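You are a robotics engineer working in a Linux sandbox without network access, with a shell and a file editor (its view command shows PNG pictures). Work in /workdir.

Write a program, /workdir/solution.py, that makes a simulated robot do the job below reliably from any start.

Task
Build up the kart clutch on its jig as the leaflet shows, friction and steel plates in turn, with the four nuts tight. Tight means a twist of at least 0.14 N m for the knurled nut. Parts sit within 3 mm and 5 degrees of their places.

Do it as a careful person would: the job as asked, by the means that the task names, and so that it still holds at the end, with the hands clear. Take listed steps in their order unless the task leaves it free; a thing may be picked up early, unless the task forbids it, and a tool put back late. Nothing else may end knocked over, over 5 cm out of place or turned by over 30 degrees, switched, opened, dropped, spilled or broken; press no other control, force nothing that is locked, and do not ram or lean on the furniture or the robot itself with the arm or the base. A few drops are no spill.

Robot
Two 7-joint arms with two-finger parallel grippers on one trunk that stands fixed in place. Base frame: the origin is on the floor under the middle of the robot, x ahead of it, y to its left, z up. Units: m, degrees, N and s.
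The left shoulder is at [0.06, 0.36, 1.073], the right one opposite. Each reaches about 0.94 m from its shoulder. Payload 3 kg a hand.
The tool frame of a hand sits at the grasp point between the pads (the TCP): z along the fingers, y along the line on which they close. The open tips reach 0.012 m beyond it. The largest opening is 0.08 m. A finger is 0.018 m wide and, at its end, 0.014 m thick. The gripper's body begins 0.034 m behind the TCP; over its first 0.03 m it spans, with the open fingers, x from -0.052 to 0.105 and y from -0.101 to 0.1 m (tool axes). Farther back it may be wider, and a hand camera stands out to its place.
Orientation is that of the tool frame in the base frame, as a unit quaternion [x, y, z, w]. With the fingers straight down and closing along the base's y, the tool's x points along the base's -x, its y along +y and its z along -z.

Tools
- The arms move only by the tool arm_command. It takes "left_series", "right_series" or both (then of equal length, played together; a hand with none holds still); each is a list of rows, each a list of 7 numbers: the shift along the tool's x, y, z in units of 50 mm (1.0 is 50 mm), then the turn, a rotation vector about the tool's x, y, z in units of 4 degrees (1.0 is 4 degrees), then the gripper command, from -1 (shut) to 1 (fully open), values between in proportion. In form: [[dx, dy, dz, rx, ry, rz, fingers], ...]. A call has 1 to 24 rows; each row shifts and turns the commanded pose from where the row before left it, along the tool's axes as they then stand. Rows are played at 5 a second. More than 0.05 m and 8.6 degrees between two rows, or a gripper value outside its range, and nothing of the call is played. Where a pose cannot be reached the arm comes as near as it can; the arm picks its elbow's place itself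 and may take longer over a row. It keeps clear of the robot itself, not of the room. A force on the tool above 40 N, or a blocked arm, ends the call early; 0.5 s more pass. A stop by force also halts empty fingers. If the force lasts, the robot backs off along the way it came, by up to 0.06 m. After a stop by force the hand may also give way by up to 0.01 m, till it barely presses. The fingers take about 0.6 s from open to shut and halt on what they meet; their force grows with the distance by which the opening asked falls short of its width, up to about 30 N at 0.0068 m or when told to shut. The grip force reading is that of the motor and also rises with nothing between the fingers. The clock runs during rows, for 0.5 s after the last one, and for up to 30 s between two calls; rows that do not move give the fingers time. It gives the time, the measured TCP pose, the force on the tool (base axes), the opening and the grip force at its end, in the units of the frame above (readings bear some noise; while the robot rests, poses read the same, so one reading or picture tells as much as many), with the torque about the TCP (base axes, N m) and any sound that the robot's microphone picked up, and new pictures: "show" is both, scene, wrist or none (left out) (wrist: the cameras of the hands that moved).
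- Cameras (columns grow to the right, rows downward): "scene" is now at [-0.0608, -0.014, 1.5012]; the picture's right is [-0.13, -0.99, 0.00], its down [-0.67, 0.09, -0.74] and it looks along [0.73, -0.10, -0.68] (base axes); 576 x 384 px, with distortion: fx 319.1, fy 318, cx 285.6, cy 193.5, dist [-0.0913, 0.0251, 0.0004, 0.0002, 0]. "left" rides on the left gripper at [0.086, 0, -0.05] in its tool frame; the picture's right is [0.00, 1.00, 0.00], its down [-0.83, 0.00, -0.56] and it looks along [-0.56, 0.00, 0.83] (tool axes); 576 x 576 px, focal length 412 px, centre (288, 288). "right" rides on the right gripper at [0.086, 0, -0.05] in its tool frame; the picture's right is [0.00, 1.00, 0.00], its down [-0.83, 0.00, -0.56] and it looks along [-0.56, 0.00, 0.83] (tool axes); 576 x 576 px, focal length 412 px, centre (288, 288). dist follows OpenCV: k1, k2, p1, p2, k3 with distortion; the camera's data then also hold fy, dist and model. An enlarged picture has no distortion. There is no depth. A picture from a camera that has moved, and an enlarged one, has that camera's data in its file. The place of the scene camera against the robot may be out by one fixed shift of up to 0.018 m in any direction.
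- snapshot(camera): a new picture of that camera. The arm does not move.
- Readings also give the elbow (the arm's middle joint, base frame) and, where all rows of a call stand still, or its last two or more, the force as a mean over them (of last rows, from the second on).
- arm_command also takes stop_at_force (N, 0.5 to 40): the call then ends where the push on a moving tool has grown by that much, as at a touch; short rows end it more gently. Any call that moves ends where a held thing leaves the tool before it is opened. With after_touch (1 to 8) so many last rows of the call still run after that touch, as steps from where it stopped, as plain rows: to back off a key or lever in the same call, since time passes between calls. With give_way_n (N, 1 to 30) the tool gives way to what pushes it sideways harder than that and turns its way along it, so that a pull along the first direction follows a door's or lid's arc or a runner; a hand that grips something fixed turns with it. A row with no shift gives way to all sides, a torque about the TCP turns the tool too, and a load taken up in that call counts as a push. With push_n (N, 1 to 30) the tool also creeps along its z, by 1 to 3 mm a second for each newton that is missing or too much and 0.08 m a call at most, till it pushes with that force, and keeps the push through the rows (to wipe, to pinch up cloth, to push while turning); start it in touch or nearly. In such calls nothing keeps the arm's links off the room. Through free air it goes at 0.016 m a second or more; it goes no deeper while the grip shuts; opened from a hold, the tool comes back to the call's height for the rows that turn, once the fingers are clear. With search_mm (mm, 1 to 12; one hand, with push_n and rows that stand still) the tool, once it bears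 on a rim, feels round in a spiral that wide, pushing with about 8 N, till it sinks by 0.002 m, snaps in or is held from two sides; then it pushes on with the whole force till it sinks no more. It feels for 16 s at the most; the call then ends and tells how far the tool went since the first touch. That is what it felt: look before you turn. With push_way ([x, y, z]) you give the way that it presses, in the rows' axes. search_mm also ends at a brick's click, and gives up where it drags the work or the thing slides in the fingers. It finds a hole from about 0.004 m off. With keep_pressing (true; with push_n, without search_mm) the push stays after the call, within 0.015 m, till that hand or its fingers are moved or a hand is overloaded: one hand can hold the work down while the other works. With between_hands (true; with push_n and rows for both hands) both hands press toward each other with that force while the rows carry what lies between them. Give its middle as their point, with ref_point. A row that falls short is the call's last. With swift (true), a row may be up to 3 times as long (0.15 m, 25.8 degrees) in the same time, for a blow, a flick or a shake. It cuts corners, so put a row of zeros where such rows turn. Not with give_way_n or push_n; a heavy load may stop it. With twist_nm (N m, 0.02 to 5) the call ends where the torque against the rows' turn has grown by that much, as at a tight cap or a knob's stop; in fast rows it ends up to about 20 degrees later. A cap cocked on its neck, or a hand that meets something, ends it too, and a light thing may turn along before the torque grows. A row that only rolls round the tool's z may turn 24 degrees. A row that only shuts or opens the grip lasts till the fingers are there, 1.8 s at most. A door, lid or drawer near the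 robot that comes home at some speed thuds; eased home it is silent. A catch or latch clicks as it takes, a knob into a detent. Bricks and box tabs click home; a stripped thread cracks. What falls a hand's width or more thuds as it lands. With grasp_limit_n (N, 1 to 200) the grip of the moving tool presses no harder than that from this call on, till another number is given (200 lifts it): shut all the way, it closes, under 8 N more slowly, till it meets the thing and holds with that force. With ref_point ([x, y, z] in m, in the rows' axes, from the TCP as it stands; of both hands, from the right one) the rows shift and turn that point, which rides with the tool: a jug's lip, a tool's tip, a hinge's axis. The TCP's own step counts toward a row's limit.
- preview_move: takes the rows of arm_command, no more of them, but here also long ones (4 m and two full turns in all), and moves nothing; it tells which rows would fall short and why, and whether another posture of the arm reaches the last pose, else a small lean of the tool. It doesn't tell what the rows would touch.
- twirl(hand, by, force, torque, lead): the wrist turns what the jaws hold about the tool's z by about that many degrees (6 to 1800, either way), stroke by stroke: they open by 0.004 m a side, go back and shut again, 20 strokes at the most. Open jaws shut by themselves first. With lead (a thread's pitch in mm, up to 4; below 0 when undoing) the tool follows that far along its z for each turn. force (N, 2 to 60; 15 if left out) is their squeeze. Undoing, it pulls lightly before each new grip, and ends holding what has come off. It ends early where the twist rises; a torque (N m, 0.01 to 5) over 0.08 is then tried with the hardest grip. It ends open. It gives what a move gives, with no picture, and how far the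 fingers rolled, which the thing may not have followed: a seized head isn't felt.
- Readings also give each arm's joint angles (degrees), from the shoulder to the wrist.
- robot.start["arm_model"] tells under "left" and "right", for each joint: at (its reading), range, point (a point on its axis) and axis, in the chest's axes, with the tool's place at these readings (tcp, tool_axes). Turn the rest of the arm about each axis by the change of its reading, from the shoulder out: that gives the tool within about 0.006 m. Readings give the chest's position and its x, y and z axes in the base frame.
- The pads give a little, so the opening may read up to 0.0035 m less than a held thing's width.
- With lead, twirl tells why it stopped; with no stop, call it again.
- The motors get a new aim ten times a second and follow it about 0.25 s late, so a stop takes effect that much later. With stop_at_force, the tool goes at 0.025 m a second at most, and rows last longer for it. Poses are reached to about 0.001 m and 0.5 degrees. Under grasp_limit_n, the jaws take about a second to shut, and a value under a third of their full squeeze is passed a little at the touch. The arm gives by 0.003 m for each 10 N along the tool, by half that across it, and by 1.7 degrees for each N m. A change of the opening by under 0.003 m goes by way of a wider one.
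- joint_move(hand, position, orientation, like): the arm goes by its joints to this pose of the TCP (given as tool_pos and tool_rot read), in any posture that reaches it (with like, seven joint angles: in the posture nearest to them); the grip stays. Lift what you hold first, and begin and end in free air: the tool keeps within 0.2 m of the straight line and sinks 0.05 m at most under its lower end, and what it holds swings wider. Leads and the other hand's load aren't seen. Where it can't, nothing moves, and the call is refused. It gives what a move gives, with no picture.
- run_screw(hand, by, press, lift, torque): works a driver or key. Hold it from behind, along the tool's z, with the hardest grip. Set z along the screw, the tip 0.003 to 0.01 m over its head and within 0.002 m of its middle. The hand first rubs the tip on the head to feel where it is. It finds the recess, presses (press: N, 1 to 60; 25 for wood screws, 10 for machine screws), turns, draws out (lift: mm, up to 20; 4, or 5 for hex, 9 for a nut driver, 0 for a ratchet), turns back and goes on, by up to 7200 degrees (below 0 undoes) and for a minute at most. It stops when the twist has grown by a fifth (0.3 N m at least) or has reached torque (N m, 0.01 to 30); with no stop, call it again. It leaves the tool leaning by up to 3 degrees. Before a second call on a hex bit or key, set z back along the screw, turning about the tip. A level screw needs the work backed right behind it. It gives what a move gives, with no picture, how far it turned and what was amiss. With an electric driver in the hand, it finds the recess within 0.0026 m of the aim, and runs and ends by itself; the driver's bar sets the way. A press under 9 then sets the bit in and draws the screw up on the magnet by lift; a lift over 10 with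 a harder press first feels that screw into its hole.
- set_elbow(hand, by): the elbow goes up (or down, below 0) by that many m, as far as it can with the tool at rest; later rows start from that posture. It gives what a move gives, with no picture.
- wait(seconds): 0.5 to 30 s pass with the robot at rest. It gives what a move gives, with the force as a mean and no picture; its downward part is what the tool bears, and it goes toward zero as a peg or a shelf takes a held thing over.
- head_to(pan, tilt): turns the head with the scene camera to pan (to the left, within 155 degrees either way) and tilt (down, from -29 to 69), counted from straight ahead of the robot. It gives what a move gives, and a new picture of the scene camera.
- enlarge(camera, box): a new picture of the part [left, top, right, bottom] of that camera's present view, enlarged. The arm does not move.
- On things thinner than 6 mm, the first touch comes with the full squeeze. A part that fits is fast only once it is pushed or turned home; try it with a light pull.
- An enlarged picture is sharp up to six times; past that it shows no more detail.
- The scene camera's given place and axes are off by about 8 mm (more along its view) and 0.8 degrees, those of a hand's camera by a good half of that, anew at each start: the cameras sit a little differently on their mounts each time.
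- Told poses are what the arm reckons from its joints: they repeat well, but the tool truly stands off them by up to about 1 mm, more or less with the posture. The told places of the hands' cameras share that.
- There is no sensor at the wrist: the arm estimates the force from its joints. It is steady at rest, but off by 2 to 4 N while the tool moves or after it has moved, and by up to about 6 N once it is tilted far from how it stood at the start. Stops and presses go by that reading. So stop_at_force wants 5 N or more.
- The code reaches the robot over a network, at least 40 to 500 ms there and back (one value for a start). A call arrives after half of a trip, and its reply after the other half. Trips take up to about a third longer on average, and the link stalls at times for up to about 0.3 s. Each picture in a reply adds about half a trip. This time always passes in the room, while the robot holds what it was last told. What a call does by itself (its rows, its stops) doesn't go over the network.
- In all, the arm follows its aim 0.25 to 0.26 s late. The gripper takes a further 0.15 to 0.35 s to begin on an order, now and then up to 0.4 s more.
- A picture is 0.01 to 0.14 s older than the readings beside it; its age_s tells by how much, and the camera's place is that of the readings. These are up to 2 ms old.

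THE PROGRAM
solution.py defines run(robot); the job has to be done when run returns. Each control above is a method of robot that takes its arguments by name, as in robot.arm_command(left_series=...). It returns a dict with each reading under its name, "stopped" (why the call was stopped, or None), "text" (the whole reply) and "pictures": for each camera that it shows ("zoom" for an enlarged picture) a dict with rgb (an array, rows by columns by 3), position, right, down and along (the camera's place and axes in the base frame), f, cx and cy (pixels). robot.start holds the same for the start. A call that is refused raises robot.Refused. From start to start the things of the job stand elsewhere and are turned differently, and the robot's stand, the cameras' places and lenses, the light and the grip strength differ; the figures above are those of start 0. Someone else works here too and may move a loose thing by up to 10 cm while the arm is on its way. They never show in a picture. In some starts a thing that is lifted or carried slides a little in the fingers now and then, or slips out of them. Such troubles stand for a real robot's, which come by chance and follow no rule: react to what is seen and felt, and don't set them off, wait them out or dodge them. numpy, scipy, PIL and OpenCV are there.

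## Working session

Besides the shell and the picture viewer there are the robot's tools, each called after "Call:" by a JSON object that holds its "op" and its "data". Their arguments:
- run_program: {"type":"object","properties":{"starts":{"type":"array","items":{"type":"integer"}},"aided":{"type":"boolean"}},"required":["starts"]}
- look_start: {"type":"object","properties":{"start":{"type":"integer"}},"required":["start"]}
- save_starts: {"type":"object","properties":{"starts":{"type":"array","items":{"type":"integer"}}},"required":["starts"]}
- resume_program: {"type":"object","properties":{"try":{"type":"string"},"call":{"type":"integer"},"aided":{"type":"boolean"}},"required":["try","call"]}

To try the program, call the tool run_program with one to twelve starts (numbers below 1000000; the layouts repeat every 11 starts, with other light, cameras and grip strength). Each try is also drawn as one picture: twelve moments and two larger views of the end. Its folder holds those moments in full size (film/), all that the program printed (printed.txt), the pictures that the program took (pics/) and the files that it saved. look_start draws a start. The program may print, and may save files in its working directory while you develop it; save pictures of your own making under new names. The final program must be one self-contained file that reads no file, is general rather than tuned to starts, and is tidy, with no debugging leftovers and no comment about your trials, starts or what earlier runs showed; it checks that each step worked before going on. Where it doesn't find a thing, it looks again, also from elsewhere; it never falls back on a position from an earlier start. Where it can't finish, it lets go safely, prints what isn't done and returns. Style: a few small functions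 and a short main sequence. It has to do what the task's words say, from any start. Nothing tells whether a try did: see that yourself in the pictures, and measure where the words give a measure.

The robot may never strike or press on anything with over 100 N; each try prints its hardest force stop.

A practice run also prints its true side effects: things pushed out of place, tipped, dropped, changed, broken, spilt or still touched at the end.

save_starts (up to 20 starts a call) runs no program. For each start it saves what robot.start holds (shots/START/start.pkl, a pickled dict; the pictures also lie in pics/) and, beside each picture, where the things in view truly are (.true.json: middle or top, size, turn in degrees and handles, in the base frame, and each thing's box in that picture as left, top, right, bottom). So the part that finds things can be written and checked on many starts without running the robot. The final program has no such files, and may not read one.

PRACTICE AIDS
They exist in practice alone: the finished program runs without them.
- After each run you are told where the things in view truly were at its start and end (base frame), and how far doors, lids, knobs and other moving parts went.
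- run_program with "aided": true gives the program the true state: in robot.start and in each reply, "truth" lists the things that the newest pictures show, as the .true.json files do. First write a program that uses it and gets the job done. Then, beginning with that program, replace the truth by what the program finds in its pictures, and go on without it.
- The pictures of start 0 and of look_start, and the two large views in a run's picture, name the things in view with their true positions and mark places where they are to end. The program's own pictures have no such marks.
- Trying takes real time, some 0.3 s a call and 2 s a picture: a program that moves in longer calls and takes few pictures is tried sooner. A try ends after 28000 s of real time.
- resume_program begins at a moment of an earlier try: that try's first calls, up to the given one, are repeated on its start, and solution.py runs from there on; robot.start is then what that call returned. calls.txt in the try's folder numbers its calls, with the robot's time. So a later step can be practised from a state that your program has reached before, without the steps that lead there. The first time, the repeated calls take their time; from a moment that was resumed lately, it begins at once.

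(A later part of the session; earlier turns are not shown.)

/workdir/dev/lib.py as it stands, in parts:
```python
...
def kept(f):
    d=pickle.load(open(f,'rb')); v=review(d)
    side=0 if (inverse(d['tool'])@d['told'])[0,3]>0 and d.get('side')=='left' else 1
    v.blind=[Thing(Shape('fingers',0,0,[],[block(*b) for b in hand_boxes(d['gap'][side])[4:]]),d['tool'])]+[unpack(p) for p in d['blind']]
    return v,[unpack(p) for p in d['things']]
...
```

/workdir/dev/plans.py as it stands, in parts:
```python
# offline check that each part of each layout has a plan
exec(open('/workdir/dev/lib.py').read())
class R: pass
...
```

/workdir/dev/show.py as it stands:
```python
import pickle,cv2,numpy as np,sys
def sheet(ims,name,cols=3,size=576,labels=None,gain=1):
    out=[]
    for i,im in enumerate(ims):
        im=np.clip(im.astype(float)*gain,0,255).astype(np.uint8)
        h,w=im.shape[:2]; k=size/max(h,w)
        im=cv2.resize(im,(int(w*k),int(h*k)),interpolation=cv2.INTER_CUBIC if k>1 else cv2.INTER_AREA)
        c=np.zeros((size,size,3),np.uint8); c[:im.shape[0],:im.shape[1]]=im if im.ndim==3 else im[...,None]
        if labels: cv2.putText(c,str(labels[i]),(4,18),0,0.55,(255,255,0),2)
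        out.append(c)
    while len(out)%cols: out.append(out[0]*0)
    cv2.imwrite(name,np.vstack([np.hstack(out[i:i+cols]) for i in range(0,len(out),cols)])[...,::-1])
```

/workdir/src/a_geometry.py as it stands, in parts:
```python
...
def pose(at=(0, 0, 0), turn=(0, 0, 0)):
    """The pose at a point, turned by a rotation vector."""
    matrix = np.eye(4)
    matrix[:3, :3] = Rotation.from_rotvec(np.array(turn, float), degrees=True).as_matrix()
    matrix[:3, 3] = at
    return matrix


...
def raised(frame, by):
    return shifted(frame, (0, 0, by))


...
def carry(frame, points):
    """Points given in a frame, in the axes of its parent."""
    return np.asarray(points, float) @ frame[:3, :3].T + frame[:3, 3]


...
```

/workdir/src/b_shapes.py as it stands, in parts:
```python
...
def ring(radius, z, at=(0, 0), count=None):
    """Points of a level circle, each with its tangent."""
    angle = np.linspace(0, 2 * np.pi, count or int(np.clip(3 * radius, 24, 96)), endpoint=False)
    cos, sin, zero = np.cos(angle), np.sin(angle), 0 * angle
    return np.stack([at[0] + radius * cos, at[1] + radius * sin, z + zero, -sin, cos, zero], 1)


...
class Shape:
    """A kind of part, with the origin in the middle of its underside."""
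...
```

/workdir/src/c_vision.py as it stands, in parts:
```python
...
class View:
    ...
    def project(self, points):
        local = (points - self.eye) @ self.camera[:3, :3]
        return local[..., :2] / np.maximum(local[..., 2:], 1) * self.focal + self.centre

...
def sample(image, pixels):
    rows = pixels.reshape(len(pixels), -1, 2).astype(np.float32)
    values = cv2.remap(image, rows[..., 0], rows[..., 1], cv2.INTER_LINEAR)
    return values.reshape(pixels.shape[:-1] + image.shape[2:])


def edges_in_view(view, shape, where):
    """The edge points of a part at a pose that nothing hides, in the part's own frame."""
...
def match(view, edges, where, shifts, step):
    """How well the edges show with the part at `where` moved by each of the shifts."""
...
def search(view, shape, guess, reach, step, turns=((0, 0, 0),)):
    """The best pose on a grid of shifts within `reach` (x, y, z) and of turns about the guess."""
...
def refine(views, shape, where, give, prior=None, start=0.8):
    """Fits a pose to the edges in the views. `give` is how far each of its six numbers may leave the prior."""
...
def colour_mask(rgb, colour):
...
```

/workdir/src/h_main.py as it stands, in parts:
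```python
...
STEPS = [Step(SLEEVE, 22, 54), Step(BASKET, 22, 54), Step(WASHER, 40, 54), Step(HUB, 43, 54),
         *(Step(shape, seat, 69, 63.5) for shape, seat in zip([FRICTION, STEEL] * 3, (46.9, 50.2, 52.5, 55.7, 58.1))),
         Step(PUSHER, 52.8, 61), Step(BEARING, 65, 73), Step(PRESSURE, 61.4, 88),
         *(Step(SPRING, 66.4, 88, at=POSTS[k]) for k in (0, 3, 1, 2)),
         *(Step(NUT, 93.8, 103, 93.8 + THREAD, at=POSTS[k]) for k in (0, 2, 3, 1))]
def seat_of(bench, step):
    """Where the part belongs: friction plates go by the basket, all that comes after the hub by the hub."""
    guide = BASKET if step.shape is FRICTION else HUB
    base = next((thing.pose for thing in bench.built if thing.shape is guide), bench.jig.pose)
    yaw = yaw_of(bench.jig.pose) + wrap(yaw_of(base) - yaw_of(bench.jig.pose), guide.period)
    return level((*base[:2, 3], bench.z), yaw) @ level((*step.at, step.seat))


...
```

View /workdir/tmp/a.png

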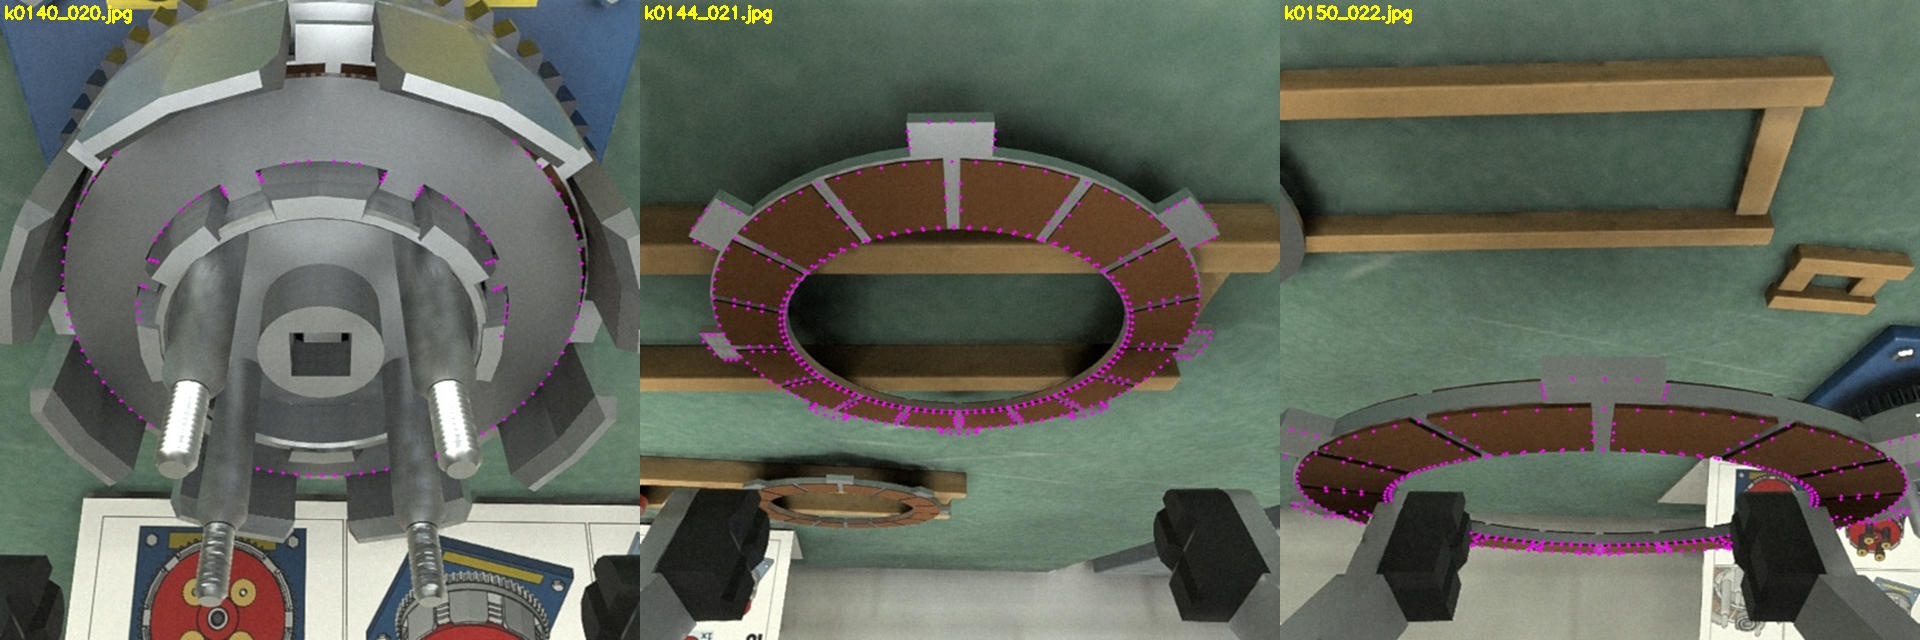

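```bash
cd /workdir && for s in 3 7 9; do echo == $s; grep -v "  again\|survey\|\] CK\|stroke\|PICK" runs/019_start$s/printed.txt | sed 's/ w[0-9]*\]/]/; s/knurled //; s/clutch //' | awk '/lowered|searched|line up|shut|TEXT|SETB|looking/ {print; next} /hover|in hand|seat/ {print}' | python3 -c "
import sys,re
out=[]
for l in sys.stdin:
    m=re.match(r'\[(\d+) (\d+)s\] (.*)',l); t=m.group(3) if m else l
    if t.startswith('hover'):
        print(' '.join(out)); out=[m.group(1),t[6:t.index('[')].strip(),'h'+re.search(r'q (\S+)',t).group(1)]
    elif t.startswith('shut'): out.append('gap'+t.split()[1])
    elif t.startswith('in hand'):
        v=re.findall(r'\[([^\]]*)\]',t); out.append('i'+re.search(r'q (\S+)',t).group(1)+' dz'+v[1].split()[2]+' t'+re.search(r'tilt (\S+)',t).group(1))
    elif t.startswith('lowered') or t.startswith('searched'):
        v=re.findall(r'\[([^\]]*)\]',t); out.append(t[:3].upper()+'('+','.join(v[0].split())+') F'+v[1].split()[2])
    elif t.startswith('seat'):
        v=re.findall(r'\[([^\]]*)\]',t); out.append('s'+re.search(r'q (\S+)',t).group(1)+' dz'+v[1].split()[2]+' t'+re.search(r'tilt (\S+)',t).group(1))
    elif t.startswith('line'): out.append('lu')
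    else: out.append(t[:60])
print(' '.join(out))
"; done; grep -h "test\|calibration" runs/019_start[379]/printed.txt | cut -c1-150
```

```text
== 3

37 release bearing h0.76 gap25.0 i0.78 dz-0.37 t0.4 LOW(0.26,0.01,-0.21) F2.2
51 bronze sleeve h0.69 gap23.0 i0.64 dz-0.39 t0.3 LOW(0.04,-0.63,0.08) F-1.7
65 bronze sleeve h0.62 gap23.8 i0.63 dz0.22 t0.0 LOW(-0.09,0.01,18.56) F-0.1 i0.64 dz-0.41 t0.4 LOW(0.13,-0.09,-0.25) F-0.8 s0.66 dz-0.54 t0.3
84 basket h0.67 gap5.9 i0.58 dz-4.12 t0.8 LOW(-0.42,-0.26,0.36) F-5.6 s0.64 dz0.25 t0.4
98 thrust washer h0.74 gap34.1 i0.68 dz0.47 t0.4 LOW(-0.18,0.15,1.68) F2.6 s0.66 dz0.21 t0.3
112 hub h0.60 gap64.4 i0.54 dz-6.56 t0.3 LOW(-0.43,0.35,-0.04) F-1.1 s0.54 dz-0.59 t0.1
127 friction plate h0.62 gap54.5 i0.60 dz-0.04 t0.1 LOW(0.12,0.27,0.57) F2.2 s0.61 dz0.19 t0.2
143 steel plate h0.73 gap53.4 i0.59 dz-0.58 t0.2 LOW(0.64,-0.3,-0.17) F-1.3 s0.54 dz-0.55 t0.1
159 friction plate h0.62 gap54.5 i0.58 dz0.18 t0.5 LOW(0.41,0.14,0.57) F0.6 s0.56 dz-0.46 t0.4
175 steel plate h0.72 gap53.4 i0.54 dz-0.08 t0.2 lu LOW(0.41,-0.38,0.13) F1.3 s0.71 dz-0.33 t0.3
194 friction plate h0.68 gap54.5 i0.63 dz0.94 t0.2 lu LOW(0.41,0.11,1.04) F2.3
212 friction plate h0.62 gap54.5 i0.58 dz0.4 t0.3 LOW(0.36,0.31,0.5) F1. s0.57 dz0.01 t0.1
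228 pusher h0.60 lu lu gap8.5 i0.57 dz-0.11 t0.8 LOW(-0.21,0.26,-0.11) F-0.4 s0.57 dz-0.72 t0.3
247 release bearing h0.83 gap24.6 i0.76 dz-0.21 t0.4 LOW(0.48,0.16,-0.56) F0. s0.73 dz0.04 t0.8
264 pressure plate h0.52 gap33.1 i0.55 dz1.13 t0.3 LOW(0.44,-0.27,1.01) F0.6
280 pressure plate h0.62 gap33.5 i0.56 dz-0.17 t0.1 lu lu LOW(-0.38,0.39,-0.27) F-0.8 s0.55 dz-0.47 t0.1
299 spring h0.60 gap15.9 i0.66 dz0.11 t0.5 LOW(0.27,-0.03,0.12) F0.5 s0.55 dz-0.17 t0.9
314 spring h0.64 gap16.0 i0.60 dz-0.22 t0.8 LOW(-0.11,-0.06,-0.21) F2.1 s0.61 dz0.07 t0.6
329 spring h0.62 gap15.9 i0.64 dz0.56 t0.5 LOW(0.13,0.16,0.56) F0.7 s0.60 dz-0.09 t0.6
344 spring h0.64 gap16.3 i0.57 dz0.11 t0.9 LOW(0.16,0.18,-0.08) F2. s0.58 dz0.17 t0.5
359 nut h0.66 gap20.7 i0.68 dz-0.28 t0.6 LOW(-0.18,0.15,-0.47) F0.4 s0.59 dz0.82 t0.2
423 nut h0.63 gap20.4 i0.64 dz0.32 t0.9 LOW(-0.04,0.25,-0.08) F-0.4 s0.65 dz-1.23 t0.8
459 nut h0.63 gap20.2 i0.69 dz0.51 t1.2 LOW(0.45,0.03,0.14) F2.1 s0.62 dz-0.18 t0.4
517 nut h0.68 gap20.2 i0.60 dz0.2 t1.0 LOW(-0.06,-0.28,0.51) F0.8 s0.66 dz-0.53 t0.5
== 7

37 release bearing h0.78 gap24.8 i0.77 dz-0.18 t0.2 LOW(0.46,-0.43,0.06) F2.9
51 bronze sleeve h0.66 gap24.0 i0.65 dz-0.51 t0.7 LOW(0.78,-0.1,27.1) F1.1 i0.63 dz0.29 t0.6 LOW(0.24,-0.12,-0.08) F1.6 s0.64 dz0.02 t0.4
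70 basket h0.61 gap5.7 i0.57 dz-0.84 t0.4 LOW(-0.3,-0.16,-0.5) F-2.6 s0.64 dz-0.03 t0.3
84 thrust washer h0.74 gap34.3 i0.68 dz1.15 t0.5 LOW(-0.01,0.11,10.35) F1.1 i0.68 dz-0.24 t1.3 LOW(0.04,-0.21,10.35) F2.6 SEA(-0.56,0.19,-0.15) F2. s0.65 dz-0.08 t0.1
105 hub h0.59 gap64.5 i0.57 dz-0.04 t0.3 LOW(0.07,0.64,-0.24) F-0.2 s0.53 dz-0.4 t0.1
120 friction plate h0.61 gap52.4 i0.58 dz-0.01 t0.3 LOW(-0.25,0.12,-0.) F1.6 s0.57 dz-0.3 t0.2
136 steel plate h0.71 gap51.3 i0.53 dz-0.32 t0.4 LOW(0.1,-0.29,-0.02) F1. s0.55 dz-0.39 t0.4
152 friction plate h0.57 gap54.5 i0.62 dz-0.41 t0.5 LOW(-0.16,-0.15,0.3) F1.5
167 friction plate h0.65 gap54.3 i0.58 dz-0.01 t0.5 LOW(0.41,-0.59,-0.4) F1.7 s0.59 dz0.11 t0.3
183 steel plate h0.73 lu gap51.3 i0.53 dz-0.31 t0.4 LOW(-0.24,-0.43,-0.7) F-0.5 s0.70 dz-0.33 t0.3
202 friction plate h0.73 gap52.4 i0.61 dz-0.03 t0.4 LOW(-0.28,-0.23,0.37) F3.3
218 friction plate h0.62 lu lu gap52.4 i0.58 dz0.27 t0.4 LOW(0.53,0.65,0.07) F0.8 s0.57 dz-0.03 t0.3
238 pusher h0.57 gap8.4 i0.58 dz-0.06 t0.4 LOW(0.33,-0.27,0.05) F0.7 s0.56 dz0.03 t0.2
253 release bearing h0.83 gap24.6 i0.78 dz0.05 t0.6 lu LOW(0.38,0.34,-0.38) F1.3 s0.74 dz-0.38 t0.4
270 pressure plate h0.56 gap33.2 i0.65 dz-0.22 t0.3 lu LOW(-0.57,0.53,0.18) F1.3
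287 pressure plate h0.62 gap33.8 i0.56 dz-0.14 t0.2 LOW(-0.14,-0.1,-0.24) F0.2 s0.53 dz-0.35 t0.1
302 spring h0.64 gap15.9 i0.63 dz0.11 t1.0 LOW(0.03,-0.69,-0.19) F2. s0.56 dz-0.41 t0.2
317 spring h0.68 lu lu gap15.9 i0.63 dz-0.15 t0.8 LOW(-0.09,-0.59,-0.14) F2.9 s0.59 dz-0.11 t0.5
336 spring h0.64 gap16.2 i0.62 dz-0.16 t0.6 LOW(0.16,0.22,-0.26) F1.2 s0.60 dz-0.15 t0.2
351 spring h0.63 gap15.9 i0.55 dz0.23 t1.3 LOW(-0.07,-0.09,-0.06) F3. s0.56 dz0.02 t0.5
366 nut h0.66 gap20.3 i0.71 dz-0.1 t0.5 LOW(0.3,0.37,-0.78) F2.3 s0.55 dz1.11 t0.1
424 nut h0.60 gap20.5 i0.62 dz-0.35 t0.2 LOW(0.42,0.05,2.06) F1.1 i0.61 dz0.66 t0.6 lu LOW(0.16,0.21,0.22) F1.2 s0.59 dz-0.95 t0.6
467 nut h0.66 gap20.5 i0.67 dz0.8 t1.0 LOW(-0.08,-1.09,0.23) F1.7 s0.60 dz0.31 t0.7
525 nut h0.61 gap20.5 i0.59 dz0.09 t1.3 LOW(0.18,-0.,-0.09) F3.9 s0.64 dz-0.1 t1.0
== 9

37 release bearing h0.86 lu lu gap25.2 i0.85 dz-0.21 t0.5 LOW(0.1,-0.66,0.12) F1.6
55 bronze sleeve h0.79 gap23.8 i0.78 dz0.54 t0.4 LOW(0.2,0.02,0.44) F2. s0.71 dz0.28 t0.3
69 basket h0.75 gap5.8 i0.63 dz-0.46 t0.7 LOW(-0.24,0.32,-0.16) F-2.5 s0.73 dz0.09 t0.3
83 thrust washer h0.83 gap34.2 i0.81 dz-0.29 t0.4 LOW(0.79,-0.01,-0.19) F2. s0.74 dz-0.04 t0.2
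97 hub h0.69 gap64.4 i0.62 dz0.21 t0.2 LOW(-0.23,-0.18,-0.19) F-0.6 s0.62 dz-0.51 t0.1
112 friction plate h0.72 gap53.1 i0.64 dz0.27 t0.3 lu LOW(-0.42,-0.57,0.07) F-0.3 s0.67 dz-0.26 t0.4
130 steel plate h0.79 lu lu gap51.9 i0.56 dz-0.32 t0.3 LOW(0.24,-0.11,-0.62) F-1.5 s0.64 dz-0.22 t0.3
150 friction plate h0.71 gap53.1 i0.65 dz-0.19 t0.2 lu LOW(0.22,-0.56,-0.09) F1.5 s0.68 dz-0.3 t0.3
168 steel plate h0.79 lu gap51.9 i0.61 dz-0.14 t0.3 LOW(-0.42,-0.48,-0.74) F-1.6 s0.72 dz-0.18 t0.1
187 friction plate h0.66 gap53.1 i0.63 dz0.6 t0.2 LOW(-0.41,-0.34,0.5) F3.1
203 friction plate h0.72 gap53.1 i0.65 dz-0.37 t0.1 LOW(0.19,0.43,-0.47) F0.5 s0.63 dz-0.54 t0.4
219 pusher h0.66 lu lu gap8.4 i0.71 dz-0.06 t0.2 LOW(0.22,0.58,0.14) F-0.3 s0.59 dz-0.18 t0.3
238 release bearing h0.88 gap24.9 i0.86 dz-0.78 t0.3 LOW(-0.34,-0.12,-0.71) F0.1 s0.77 dz-1.16 t0.4
254 pressure plate h0.77 gap33.6 i0.36 dz0.61 t0.6 LOW(0.22,-0.13,0.51) F3.5
270 pressure plate h0.73 gap33.6 i0.65 dz-0.63 t0.3 LOW(0.1,-0.15,-0.73) F-0.2 s0.68 dz-0.11 t0.0
285 spring h0.76 lu lu gap15.7 i0.75 dz-0.25 t0.3 LOW(-0.01,-0.3,-0.05) F0.5 s0.68 dz-0.13 t0.4
304 spring h0.78 gap16.2 i0.75 dz-0.24 t0.2 lu LOW(-0.,-0.24,-0.23) F-0.5 s0.68 dz0.18 t0.1
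321 spring h0.77 gap16.2 i0.75 dz-0.27 t0.4 LOW(-0.22,0.01,-0.17) F2.4 s0.71 dz-0.02 t0.5
336 spring h0.74 gap15.7 i0.70 dz-0.05 t0.4 LOW(0.45,0.41,-0.15) F1.8 s0.67 dz0.08 t0.5
351 nut h0.74 gap20.3 i0.83 dz0.22 t0.3 LOW(0.09,0.5,0.53) F2.1 s0.66 dz1.06 t0.3
415 nut h0.78 lu lu gap20.3 i0.75 dz0.09 t0.9 LOW(0.5,0.02,3.69) F-0.5 i0.78 dz-0.21 t0.1 LOW(0.1,0.45,0.08) F3. s0.74 dz-1.09 t1.1
460 nut h0.80 lu gap20.6 i0.78 dz0.07 t1.0 LOW(0.49,0.15,-0.11) F0.5 s0.69 dz-0.1 t0.1
520 nut h0.77 gap20.3 i0.70 dz-0.02 t0.7 LOW(0.28,0.03,0.09) F1.3 s0.78 dz-0.36 t1.2
[13 24s w26] calibration right [ 2.23 -0.91  2.31] [-0.01 -0.35 -0.02] [ 775.35 -169.65  749.72] 0.02 [0.04 0.07 0.04 0.04 0.05]
[27 54s w59] calibration left [-2.54  0.63 -0.91] [ 0.45 -0.02 -0.12] [ 775.24 -170.89  751.43] -0.13 [0.09 0.04 0.09 0.07]
[407 868s w1312] test 2028 [False, True, False] 20.2
[413 878s w1362] test 2104 [True, True, True] 20.0
[451 986s w1645] test 2103 [True, False, True] 20.8
[501 1116s w2024] test 2072 [False, False, False] 20.4
[507 1127s w2073] test 2167 [True, True, True] 20.2
[545 1235s w2465] test 2143 [False, False, False] 20.4
[551 1248s w2531] test 2386 [True, True, True] 20.2
[13 20s w22] calibration right [ 4.11 -2.3  -2.38] [-0.42  0.03 -0.33] [ 775.04 -170.75  749.89] 0.16 [0.1  0.11 0.03 0.16 0.06]
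[27 44s w50] calibration left [ 2.56  0.65 -4.96] [-0.91  0.13  0.27] [ 775.83 -169.49  750.41] -0.27 [0.05 0.04 0.1  0.06]
[414 715s w1132] test 2030 [True, True, True] 20.5
[459 814s w1415] test 2103 [True, True, True] 20.5
[509 927s w1793] test 2070 [True, False, False] 20.8
[515 936s w1832] test 2169 [False, True, True] 20.5
[553 1032s w2141] test 2144 [False, False, True] 20.5
[559 1044s w2191] test 2399 [True, True, True] 20.5
[13 22s w24] calibration right [2.36 0.55 7.65] [0.06 0.45 0.54] [ 776.   -170.01  751.09] -0.03 [0.03 0.06 0.05 0.06 0.04]
[27 48s w52] calibration left [-5.93 -3.24 -9.87] [-0.08 -0.09  0.32] [ 775.89 -170.97  751.49] -0.43 [0.11 0.07 0.07 0.09]
[399 757s w1185] test 2026 [False, True, False] 20.9
[405 766s w1232] test 2099 [True, True, True] 20.3
[452 874s w1517] test 2102 [True, False, True] 20.6
[504 999s w1879] test 2011 [True, False, False] 20.3
[510 1009s w1915] test 2103 [True, True, False] 20.6
[548 1108s w2222] test 2143 [False, False, True] 20.9
[554 1120s w2278] test 2396 [True, True, True] 20.6
```

```bash
cd /workdir && grep -h "stroke\|test\|PICK kn" runs/019_start7/printed.txt | sed 's/ w[0-9]*\]/]/' | awk '/PICK/{printf "\n%s\n",$0; next} /test/{printf "{%s %s %s %s} ",$4,$5,$6,$7; next} {printf "%s ",$4}'; echo;  grep -h "stroke\|test\|PICK kn" runs/019_start3/printed.txt | sed 's/ w[0-9]*\]/]/' | awk '/PICK/{printf "\n%s\n",$0; next} /test/{printf "{%s %s %s %s} ",$4,$5,$6,$7; next} {printf "%s ",$4}'; echo; grep -h "shut" runs/01[0-8]*/printed.txt | tail -3; tail -30 runs/018_start0/printed.txt | cut -c1-200; cat dev/t1.py
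```

```text
[363 603s] PICK knurled nut right lean 12 merit 22.14 yaws 15 1
44 161 278 395 512 629 745 862 979 1096 1212 1329 1446 1563 1680 1796 1913 2030 {2030 [True, True, True]} 2120 2237 
[421 726s] PICK knurled nut right lean 0 merit 24.52 yaws 30 -1
83 371 659 948 1237 1526 1814 2103 {2103 [True, True, True]} 2370 
[464 821s] PICK knurled nut right lean 10 merit 22.13 yaws 0 44
102 243 383 523 663 804 944 1084 1225 1366 1507 1647 1788 1929 2070 {2070 [True, False, False]} 2169 {2169 [False, True, True]} 2280 2421 
[522 948s] PICK knurled nut right lean 0 merit 23.81 yaws 30 44
125 414 702 991 1279 1567 1856 2144 {2144 [False, False, True]} 2399 {2399 [True, True, True]} 2667 

[356 736s] PICK knurled nut right lean 12 merit 22.07 yaws 15 0
44 162 278 395 511 628 744 861 978 1094 1212 1329 1445 1561 1678 1794 1911 2028 {2028 [False, True, False]} 2104 {2104 [True, True, True]} 2205 2322 
[420 892s] PICK knurled nut right lean 0 merit 24.51 yaws 30 -2
82 371 659 948 1237 1525 1813 2103 {2103 [True, False, True]} 2359 
[456 994s] PICK knurled nut right lean 10 merit 22.31 yaws 30 42
100 241 382 523 664 804 945 1086 1227 1369 1509 1650 1791 1932 2072 {2072 [False, False, False]} 2167 {2167 [True, True, True]} 2294 2435 
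[514 1141s] PICK knurled nut right lean 0 merit 23.56 yaws 15 42
123 412 700 989 1277 1566 1854 2143 {2143 [False, False, False]} 2386 {2386 [True, True, True]} 2661 
[448 741s w454] shut 20.3 30.3 [ 0.16  0.03 -0.08] [0.1 0.7 1.3]
[484 788s w567] shut 20.5 30.6 [-0.63 -0.38 -0.57] [0.  0.4 1.2]
[545 900s w1056] shut 20.0 29.3 [-0.28  0.07  0.05] [-1.   0.7  1.2]
[537 887s w19] 34, 845] y152.0 t0
[539 889s w37] 0.1 [('STOP', 7, 0.09), ('STOP', 7, -0.1)]
[541 892s w57] 0.14 [('free', 15, 0.0), ('STOP', 10, -0.05)]
[543 895s w74] 0.18 [('STOP', 7, -0.15), ('free', 15, -0.11)]
[545 897s w89] 0.22 [('STOP', 14, 0.0), ('STOP', 2, -0.1)]
[546 897s w91] 34, 845] y152.0 t0
[548 900s w114] undone 34, 846] y-18.0 t2
[553 906s w152] force 8 5.8 20.9 34, 845] y-79.0 t0
[558 913s w187] force 15 13.7 20.6 4, 845] y-138.0 t0
[563 919s w216] force 22 17.1 20.6 4, 845] y-161.0 t0
[568 925s w251] force 200 30.0 20.0 34, 845] y149.0 t0
[574 932s w289] deep 20.5 34, 845] y145.0 t0
[576 934s w307] 0.14 [('STOP', 6, -0.12), ('STOP', 6, -0.01)]
[578 937s w322] 0.18 [('STOP', 3, -0.08), ('free', 15, -0.1)]
[580 939s w340] 0.22 [('STOP', 12, -0.01), ('STOP', 4, -0.03)]
[582 942s w357] 0.3 [('STOP', 4, -0.07), ('free', 15, -0.02)]
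[583 942s w359] 34, 845] y144.0 t0
[588 960s w454] ['head pan, tilt: [-7.7, 42.6]', 'fingers rolled: 59.0', 'strokes: 2', 'stopped: the twist at the wrist rose to the torque asked for'] the twist at the wrist rose to the torque asked f
def nearest(b,shape): return min([t for t in b.loose if t.shape is shape],key=lambda t:np.linalg.norm(t.pose[:2,3]-b.right.shoulder[:2]))
def fit(b,shape,z,entry,yaw=0,seat=None,name=None,at=(0,0)):
    end=b.jig.pose@level((*at,z),yaw)
    p=b.plan([b.right],nearest(b,shape),[GRIPS[shape]],end,(0,4,7,10,14,18))
    held=b.over_seat(p,b.pick(p))
    d=b.lower(p,held,entry-z)
    if d>4: raise Setback('stuck')
    b.built.append(b.let_go(p,raised(p.end,(seat or z)-z)))
    checkpoint(b,name or shape.name.split()[-1])
def relay(b,thing,grips,spot,leans):
    p=b.plan([b.left,b.right],thing,grips,spot,leans)
    if p.arm is b.left: b.park(b.right)
    held=b.over_seat(p,b.pick(p))
    d=b.lower(p,held,3)
    b.loose.append(b.let_go(p,p.end))
    if p.arm is b.left: b.park(b.left)
def run(robot):
    robot=Counted(robot)
    b,_=restore(robot,Fitter); arm=b.right; CALLS[0]=535; arm.asked_gap=0
    def see():
        v=arm.look(arm.pose[:3,3],50); return truth(arm,NUT)[-18:]
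    Y=lambda: 47+15+arm.wrist_turn(arm.pose)
    def go(n,per,**o):
        y=Y(); st=arm.play([pose(turn=(0,0,per))]*n,**o)
        return ('STOP' if st else 'free',round(y-Y()),float(arm.reading('ft_torque')[2]))
    def to(y):
        n=int(abs(Y()-y)/22)+1; go(n,(Y()-y)/n)
    go(4,18); note(see())
    for th in (0.1,0.14,0.18,0.22): note(th,[go(3,5,twist_nm=th) for k in range(2)])
    note(see()); to(Y()+200); note('undone',see())
    for f in (8,15,22,200):
        arm.set_gap(25.5); to(190); arm.set_gap(0,grasp_limit_n=f); g=arm.reading('gripper_force')
        go(10 if f==8 else 5,22); note('force',f,g,arm.gap,see())
    arm.set_gap(25.5); to(190); arm.move(raised(arm.pose,-4.5),30); arm.set_gap(0); go(5,22); note('deep',arm.gap,see())
    for th in (0.14,0.18,0.22,0.3): note(th,[go(3,5,twist_nm=th) for k in range(2)])
    note(see())
    arm.set_gap(25.5); to(100); arm.move(raised(arm.pose,4.5),30)
    for t in (0.3,):
        arm.reply=robot.twirl(hand='right',by=120,torque=t,force=30,lead=1.0); note(arm.reply['text'].split('\n')[-4:],arm.reply['stopped'],see())
```

```bash
cd /workdir && cat > tmp/neg.py <<'E'
exec(open('/workdir/dev/lib.py').read())
import re
class B: pass
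def face_share(view,shape,where):
    pts=ring(*shape.face,count=48)
    sh=Shape('f',0,0,[pts],shape.solids)
    e=edges_in_view(view,sh,where)
    if len(e)<3: return -1
    return colour_mask(sample(view.rgb,view.project(carry(where,e[:,:3]))),shape.colour).mean()
def test(b,view,step):
    shape,seat=step.shape,seat_of(b,step)
    tries=[refine([view],shape,start,(0.5,0.5,2,1.5,1.5,3*bool(shape.period)),raised(seat,start[2,3]-seat[2,3]))
           for start in (seat,search(view,shape,raised(seat,12),(0.8,0.8,14),0.4))]
    return ' '.join(f'{t.score:.2f}/{t.pose[2,3]-seat[2,3]:+.1f}/c{face_share(view,shape,t.pose):.2f}' for t in tries)
rows={}
for run in sys.argv[1:]:
    calls=[int(m) for m in re.findall(r'\[(\d+) \d+s w\d+\] seat',open(f'runs/{run}/printed.txt').read())]
    for k,c in enumerate(calls):
        v,th=kept(glob.glob(f'runs/{run}/k{c:04d}_*.pkl')[0])
        b=B(); b.jig=v.blind[-1]; b.z=b.jig.pose[2,3]; b.built=v.blind[1:-1]
        rows.setdefault((k,'+'),[]).append(test(b,v,STEPS[k]))
        if k+1<len(STEPS):
            b.built=b.built+th; v.blind=v.blind+th
            rows.setdefault((k+1,'-'),[]).append(test(b,v,STEPS[k+1]))
for (k,s),r in sorted(rows.items()): print(k,s,STEPS[k].shape.name[:12].ljust(12),' | '.join(r))
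E
python3 tmp/neg.py 019_start3 019_start7 019_start9
```

```text
0 + bronze sleev 0.66/-0.3/c0.95 0.66/-0.3/c0.95 | 0.64/+0.2/c0.85 0.64/+0.3/c0.85 | 0.65/+0.7/c0.88 0.71/+0.6/c0.85
1 + clutch baske 0.64/+0.4/c1.00 0.64/+0.5/c1.00 | 0.48/+0.1/c1.00 0.64/+0.1/c1.00 | 0.74/+0.4/c1.00 0.73/+0.5/c1.00
1 - clutch baske 0.20/-0.2/c0.04 0.22/+0.8/c0.00 | 0.18/+0.0/c0.00 0.21/+2.5/c0.02 | 0.16/-0.2/c0.00 0.28/+3.9/c0.02
2 + thrust washe 0.66/+0.4/c1.00 0.66/+0.5/c1.00 | 0.65/+0.1/c1.00 0.65/+0.1/c1.00 | 0.74/+0.3/c0.98 0.74/+0.3/c0.98
2 - thrust washe 0.28/-0.2/c0.58 0.27/-0.1/c0.58 | 0.30/-0.4/c0.58 0.29/-0.7/c0.58 | 0.28/-0.0/c0.56 0.29/-0.0/c0.58
3 + clutch hub   0.54/-0.3/c1.00 0.54/-0.4/c1.00 | 0.53/-0.2/c1.00 0.54/-0.2/c1.00 | 0.62/-0.3/c1.00 0.62/-0.3/c1.00
3 - clutch hub   0.17/-0.1/c1.00 0.19/+20.6/c0.89 | 0.17/+0.0/c1.00 0.18/+25.9/c0.86 | 0.16/+0.2/c1.00 0.24/+21.0/c0.86
4 + friction pla 0.63/+0.2/c0.66 0.64/+0.3/c0.66 | 0.56/-0.2/c0.68 0.60/-0.6/c0.68 | 0.65/-0.1/c0.68 0.70/+0.3/c0.68
4 - friction pla 0.12/+0.0/c0.00 0.15/+2.2/c0.00 | 0.12/-0.2/c0.00 0.14/+3.0/c0.00 | 0.17/-0.0/c0.00 0.19/+1.9/c0.00
5 + steel plate  0.55/-0.3/c1.00 0.57/+0.2/c1.00 | 0.56/-0.2/c1.00 0.59/-0.1/c1.00 | 0.64/-0.0/c1.00 0.64/+0.0/c1.00
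5 - steel plate  0.38/-0.7/c0.22 0.52/-1.9/c0.34 | 0.26/+0.0/c0.12 0.43/-1.8/c0.18 | 0.36/-0.3/c0.13 0.56/-1.6/c0.32
6 + friction pla 0.56/-0.4/c0.66 0.61/-0.4/c0.68 | 0.59/+0.2/c0.68 0.59/+0.5/c0.68 | 0.55/+0.3/c0.75 0.69/+0.0/c0.68
6 - friction pla 0.19/-0.2/c0.00 0.22/-1.6/c0.00 | 0.22/-0.5/c0.00 0.23/-1.4/c0.00 | 0.21/-0.5/c0.00 0.25/-1.8/c0.00
7 + steel plate  0.71/-0.1/c1.00 0.69/-0.2/c1.00 | 0.70/-0.1/c1.00 0.69/+0.2/c1.00 | 0.76/+0.1/c1.00 0.77/+0.3/c1.00
7 - steel plate  0.30/+0.0/c0.10 0.46/-1.5/c0.22 | 0.29/-0.1/c0.17 0.45/-1.3/c0.30 | 0.50/-0.8/c0.30 0.57/-1.3/c0.33
8 + friction pla 0.57/+0.2/c0.66 0.58/-0.1/c0.66 | 0.57/+0.1/c0.68 0.58/+0.1/c0.68 | 0.64/-0.1/c0.66 0.65/-0.4/c0.63
8 - friction pla 0.18/+0.1/c0.00 0.23/-2.1/c0.00 | 0.21/-0.4/c0.00 0.23/+5.8/c0.00 | 0.20/-0.3/c0.00 0.25/-2.5/c0.00
9 + pusher       0.57/-0.3/c1.00 0.57/-0.2/c1.00 | 0.56/+0.3/c1.00 0.56/+0.3/c1.00 | 0.59/+0.2/c1.00 0.59/+0.2/c1.00
9 - pusher       0.11/+0.2/c1.00 0.27/-2.4/c0.95 | 0.10/+0.3/c1.00 0.33/+26.4/c0.42 | 0.15/-0.1/c0.97 0.29/-1.7/c0.97
10 + release bear 0.73/+0.2/c1.00 0.73/+0.3/c1.00 | 0.74/-0.0/c1.00 0.74/+0.0/c1.00 | 0.78/-0.8/c1.00 0.78/-0.8/c1.00
10 - release bear 0.21/-0.4/c1.00 0.35/+24.2/c0.42 | 0.20/+0.0/c0.98 0.36/+24.6/c0.42 | 0.20/-0.1/c1.00 0.38/+22.2/c0.52
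11 + pressure pla 0.55/-0.2/c0.95 0.55/-0.2/c0.95 | 0.53/-0.2/c1.00 0.54/-0.1/c0.98 | 0.68/+0.1/c1.00 0.68/+0.1/c1.00
11 - pressure pla 0.34/-0.0/c0.00 0.37/-2.2/c0.00 | 0.36/-0.0/c0.00 0.39/+0.1/c0.00 | 0.37/-0.0/c0.00 0.43/-1.5/c0.00
12 + clutch sprin 0.56/+0.4/c0.98 0.56/+0.1/c1.00 | 0.56/-0.2/c0.98 0.56/-0.4/c0.98 | 0.68/+0.2/c1.00 0.67/+0.1/c0.95
12 - clutch sprin 0.14/-0.0/c0.00 0.25/+5.6/c0.00 | 0.20/-0.1/c0.12 0.42/+15.7/c0.00 | 0.21/-0.1/c0.00 0.50/+19.0/c0.00
13 + clutch sprin 0.60/+0.2/c0.95 0.60/+0.2/c0.95 | 0.59/+0.2/c1.00 0.59/+0.3/c1.00 | 0.68/+0.4/c1.00 0.68/+0.4/c0.98
13 - clutch sprin 0.13/+0.0/c0.00 0.20/+9.2/c0.00 | 0.12/+0.2/c0.00 0.28/+23.3/c0.29 | 0.12/+0.2/c0.00 0.27/+13.4/c0.00
14 + clutch sprin 0.58/-0.0/c0.95 0.60/+0.2/c1.00 | 0.60/-0.1/c1.00 0.59/-0.1/c1.00 | 0.71/+0.4/c0.95 0.71/+0.4/c0.95
14 - clutch sprin 0.09/+0.0/c0.00 0.25/+17.3/c0.00 | 0.12/-0.1/c0.00 0.18/+2.7/c0.00 | 0.11/+0.1/c0.00 0.22/+12.8/c0.00
15 + clutch sprin 0.58/+0.4/c1.00 0.57/+0.5/c1.00 | 0.57/+0.4/c0.98 0.56/+0.4/c0.98 | 0.67/+0.4/c0.98 0.67/+0.5/c1.00
15 - clutch sprin 0.11/-0.2/c0.00 0.31/+20.2/c0.42 | 0.11/-0.4/c0.00 0.30/+20.3/c0.52 | 0.10/-0.2/c0.00 0.34/+20.2/c0.46
16 + knurled nut  0.59/+0.5/c1.00 0.59/+0.5/c1.00 | 0.56/+1.1/c1.00 0.58/+1.2/c1.00 | 0.53/+0.6/c1.00 0.66/+1.3/c1.00
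16 - knurled nut  0.16/+0.1/c0.00 0.25/+14.5/c0.00 | 0.19/+0.2/c0.00 0.19/-1.8/c0.00 | 0.24/+0.2/c0.00 0.26/+17.2/c0.00
17 + knurled nut  0.67/-0.6/c1.00 0.67/-0.5/c1.00 | 0.59/-0.7/c1.00 0.59/-0.7/c1.00 | 0.74/-0.8/c1.00 0.74/-0.7/c1.00
17 - knurled nut  0.17/+0.3/c0.00 0.18/+0.5/c0.00 | 0.19/+0.4/c0.00 0.19/+0.6/c0.00 | 0.21/+0.2/c0.00 0.23/-3.1/c0.00
18 + knurled nut  0.62/-0.0/c1.00 0.62/+0.0/c1.00 | 0.61/+0.6/c1.00 0.61/+0.5/c1.00 | 0.69/+0.2/c1.00 0.69/+0.2/c1.00
18 - knurled nut  0.15/+0.5/c0.00 0.23/-2.8/c0.00 | 0.13/-0.1/c0.00 0.16/-0.6/c0.00 | 0.15/+0.1/c0.00 0.25/-2.2/c0.00
19 + knurled nut  0.68/-0.3/c1.00 0.68/-0.2/c1.00 | 0.63/-0.2/c1.00 0.63/-0.2/c1.00 | 0.71/-0.1/c1.00 0.77/-0.2/c1.00
19 - knurled nut  0.26/-0.1/c0.00 0.32/-3.1/c0.02 | 0.28/-0.4/c0.00 0.29/-3.2/c0.00 | 0.33/-0.5/c0.00 0.34/-3.5/c0.00
```

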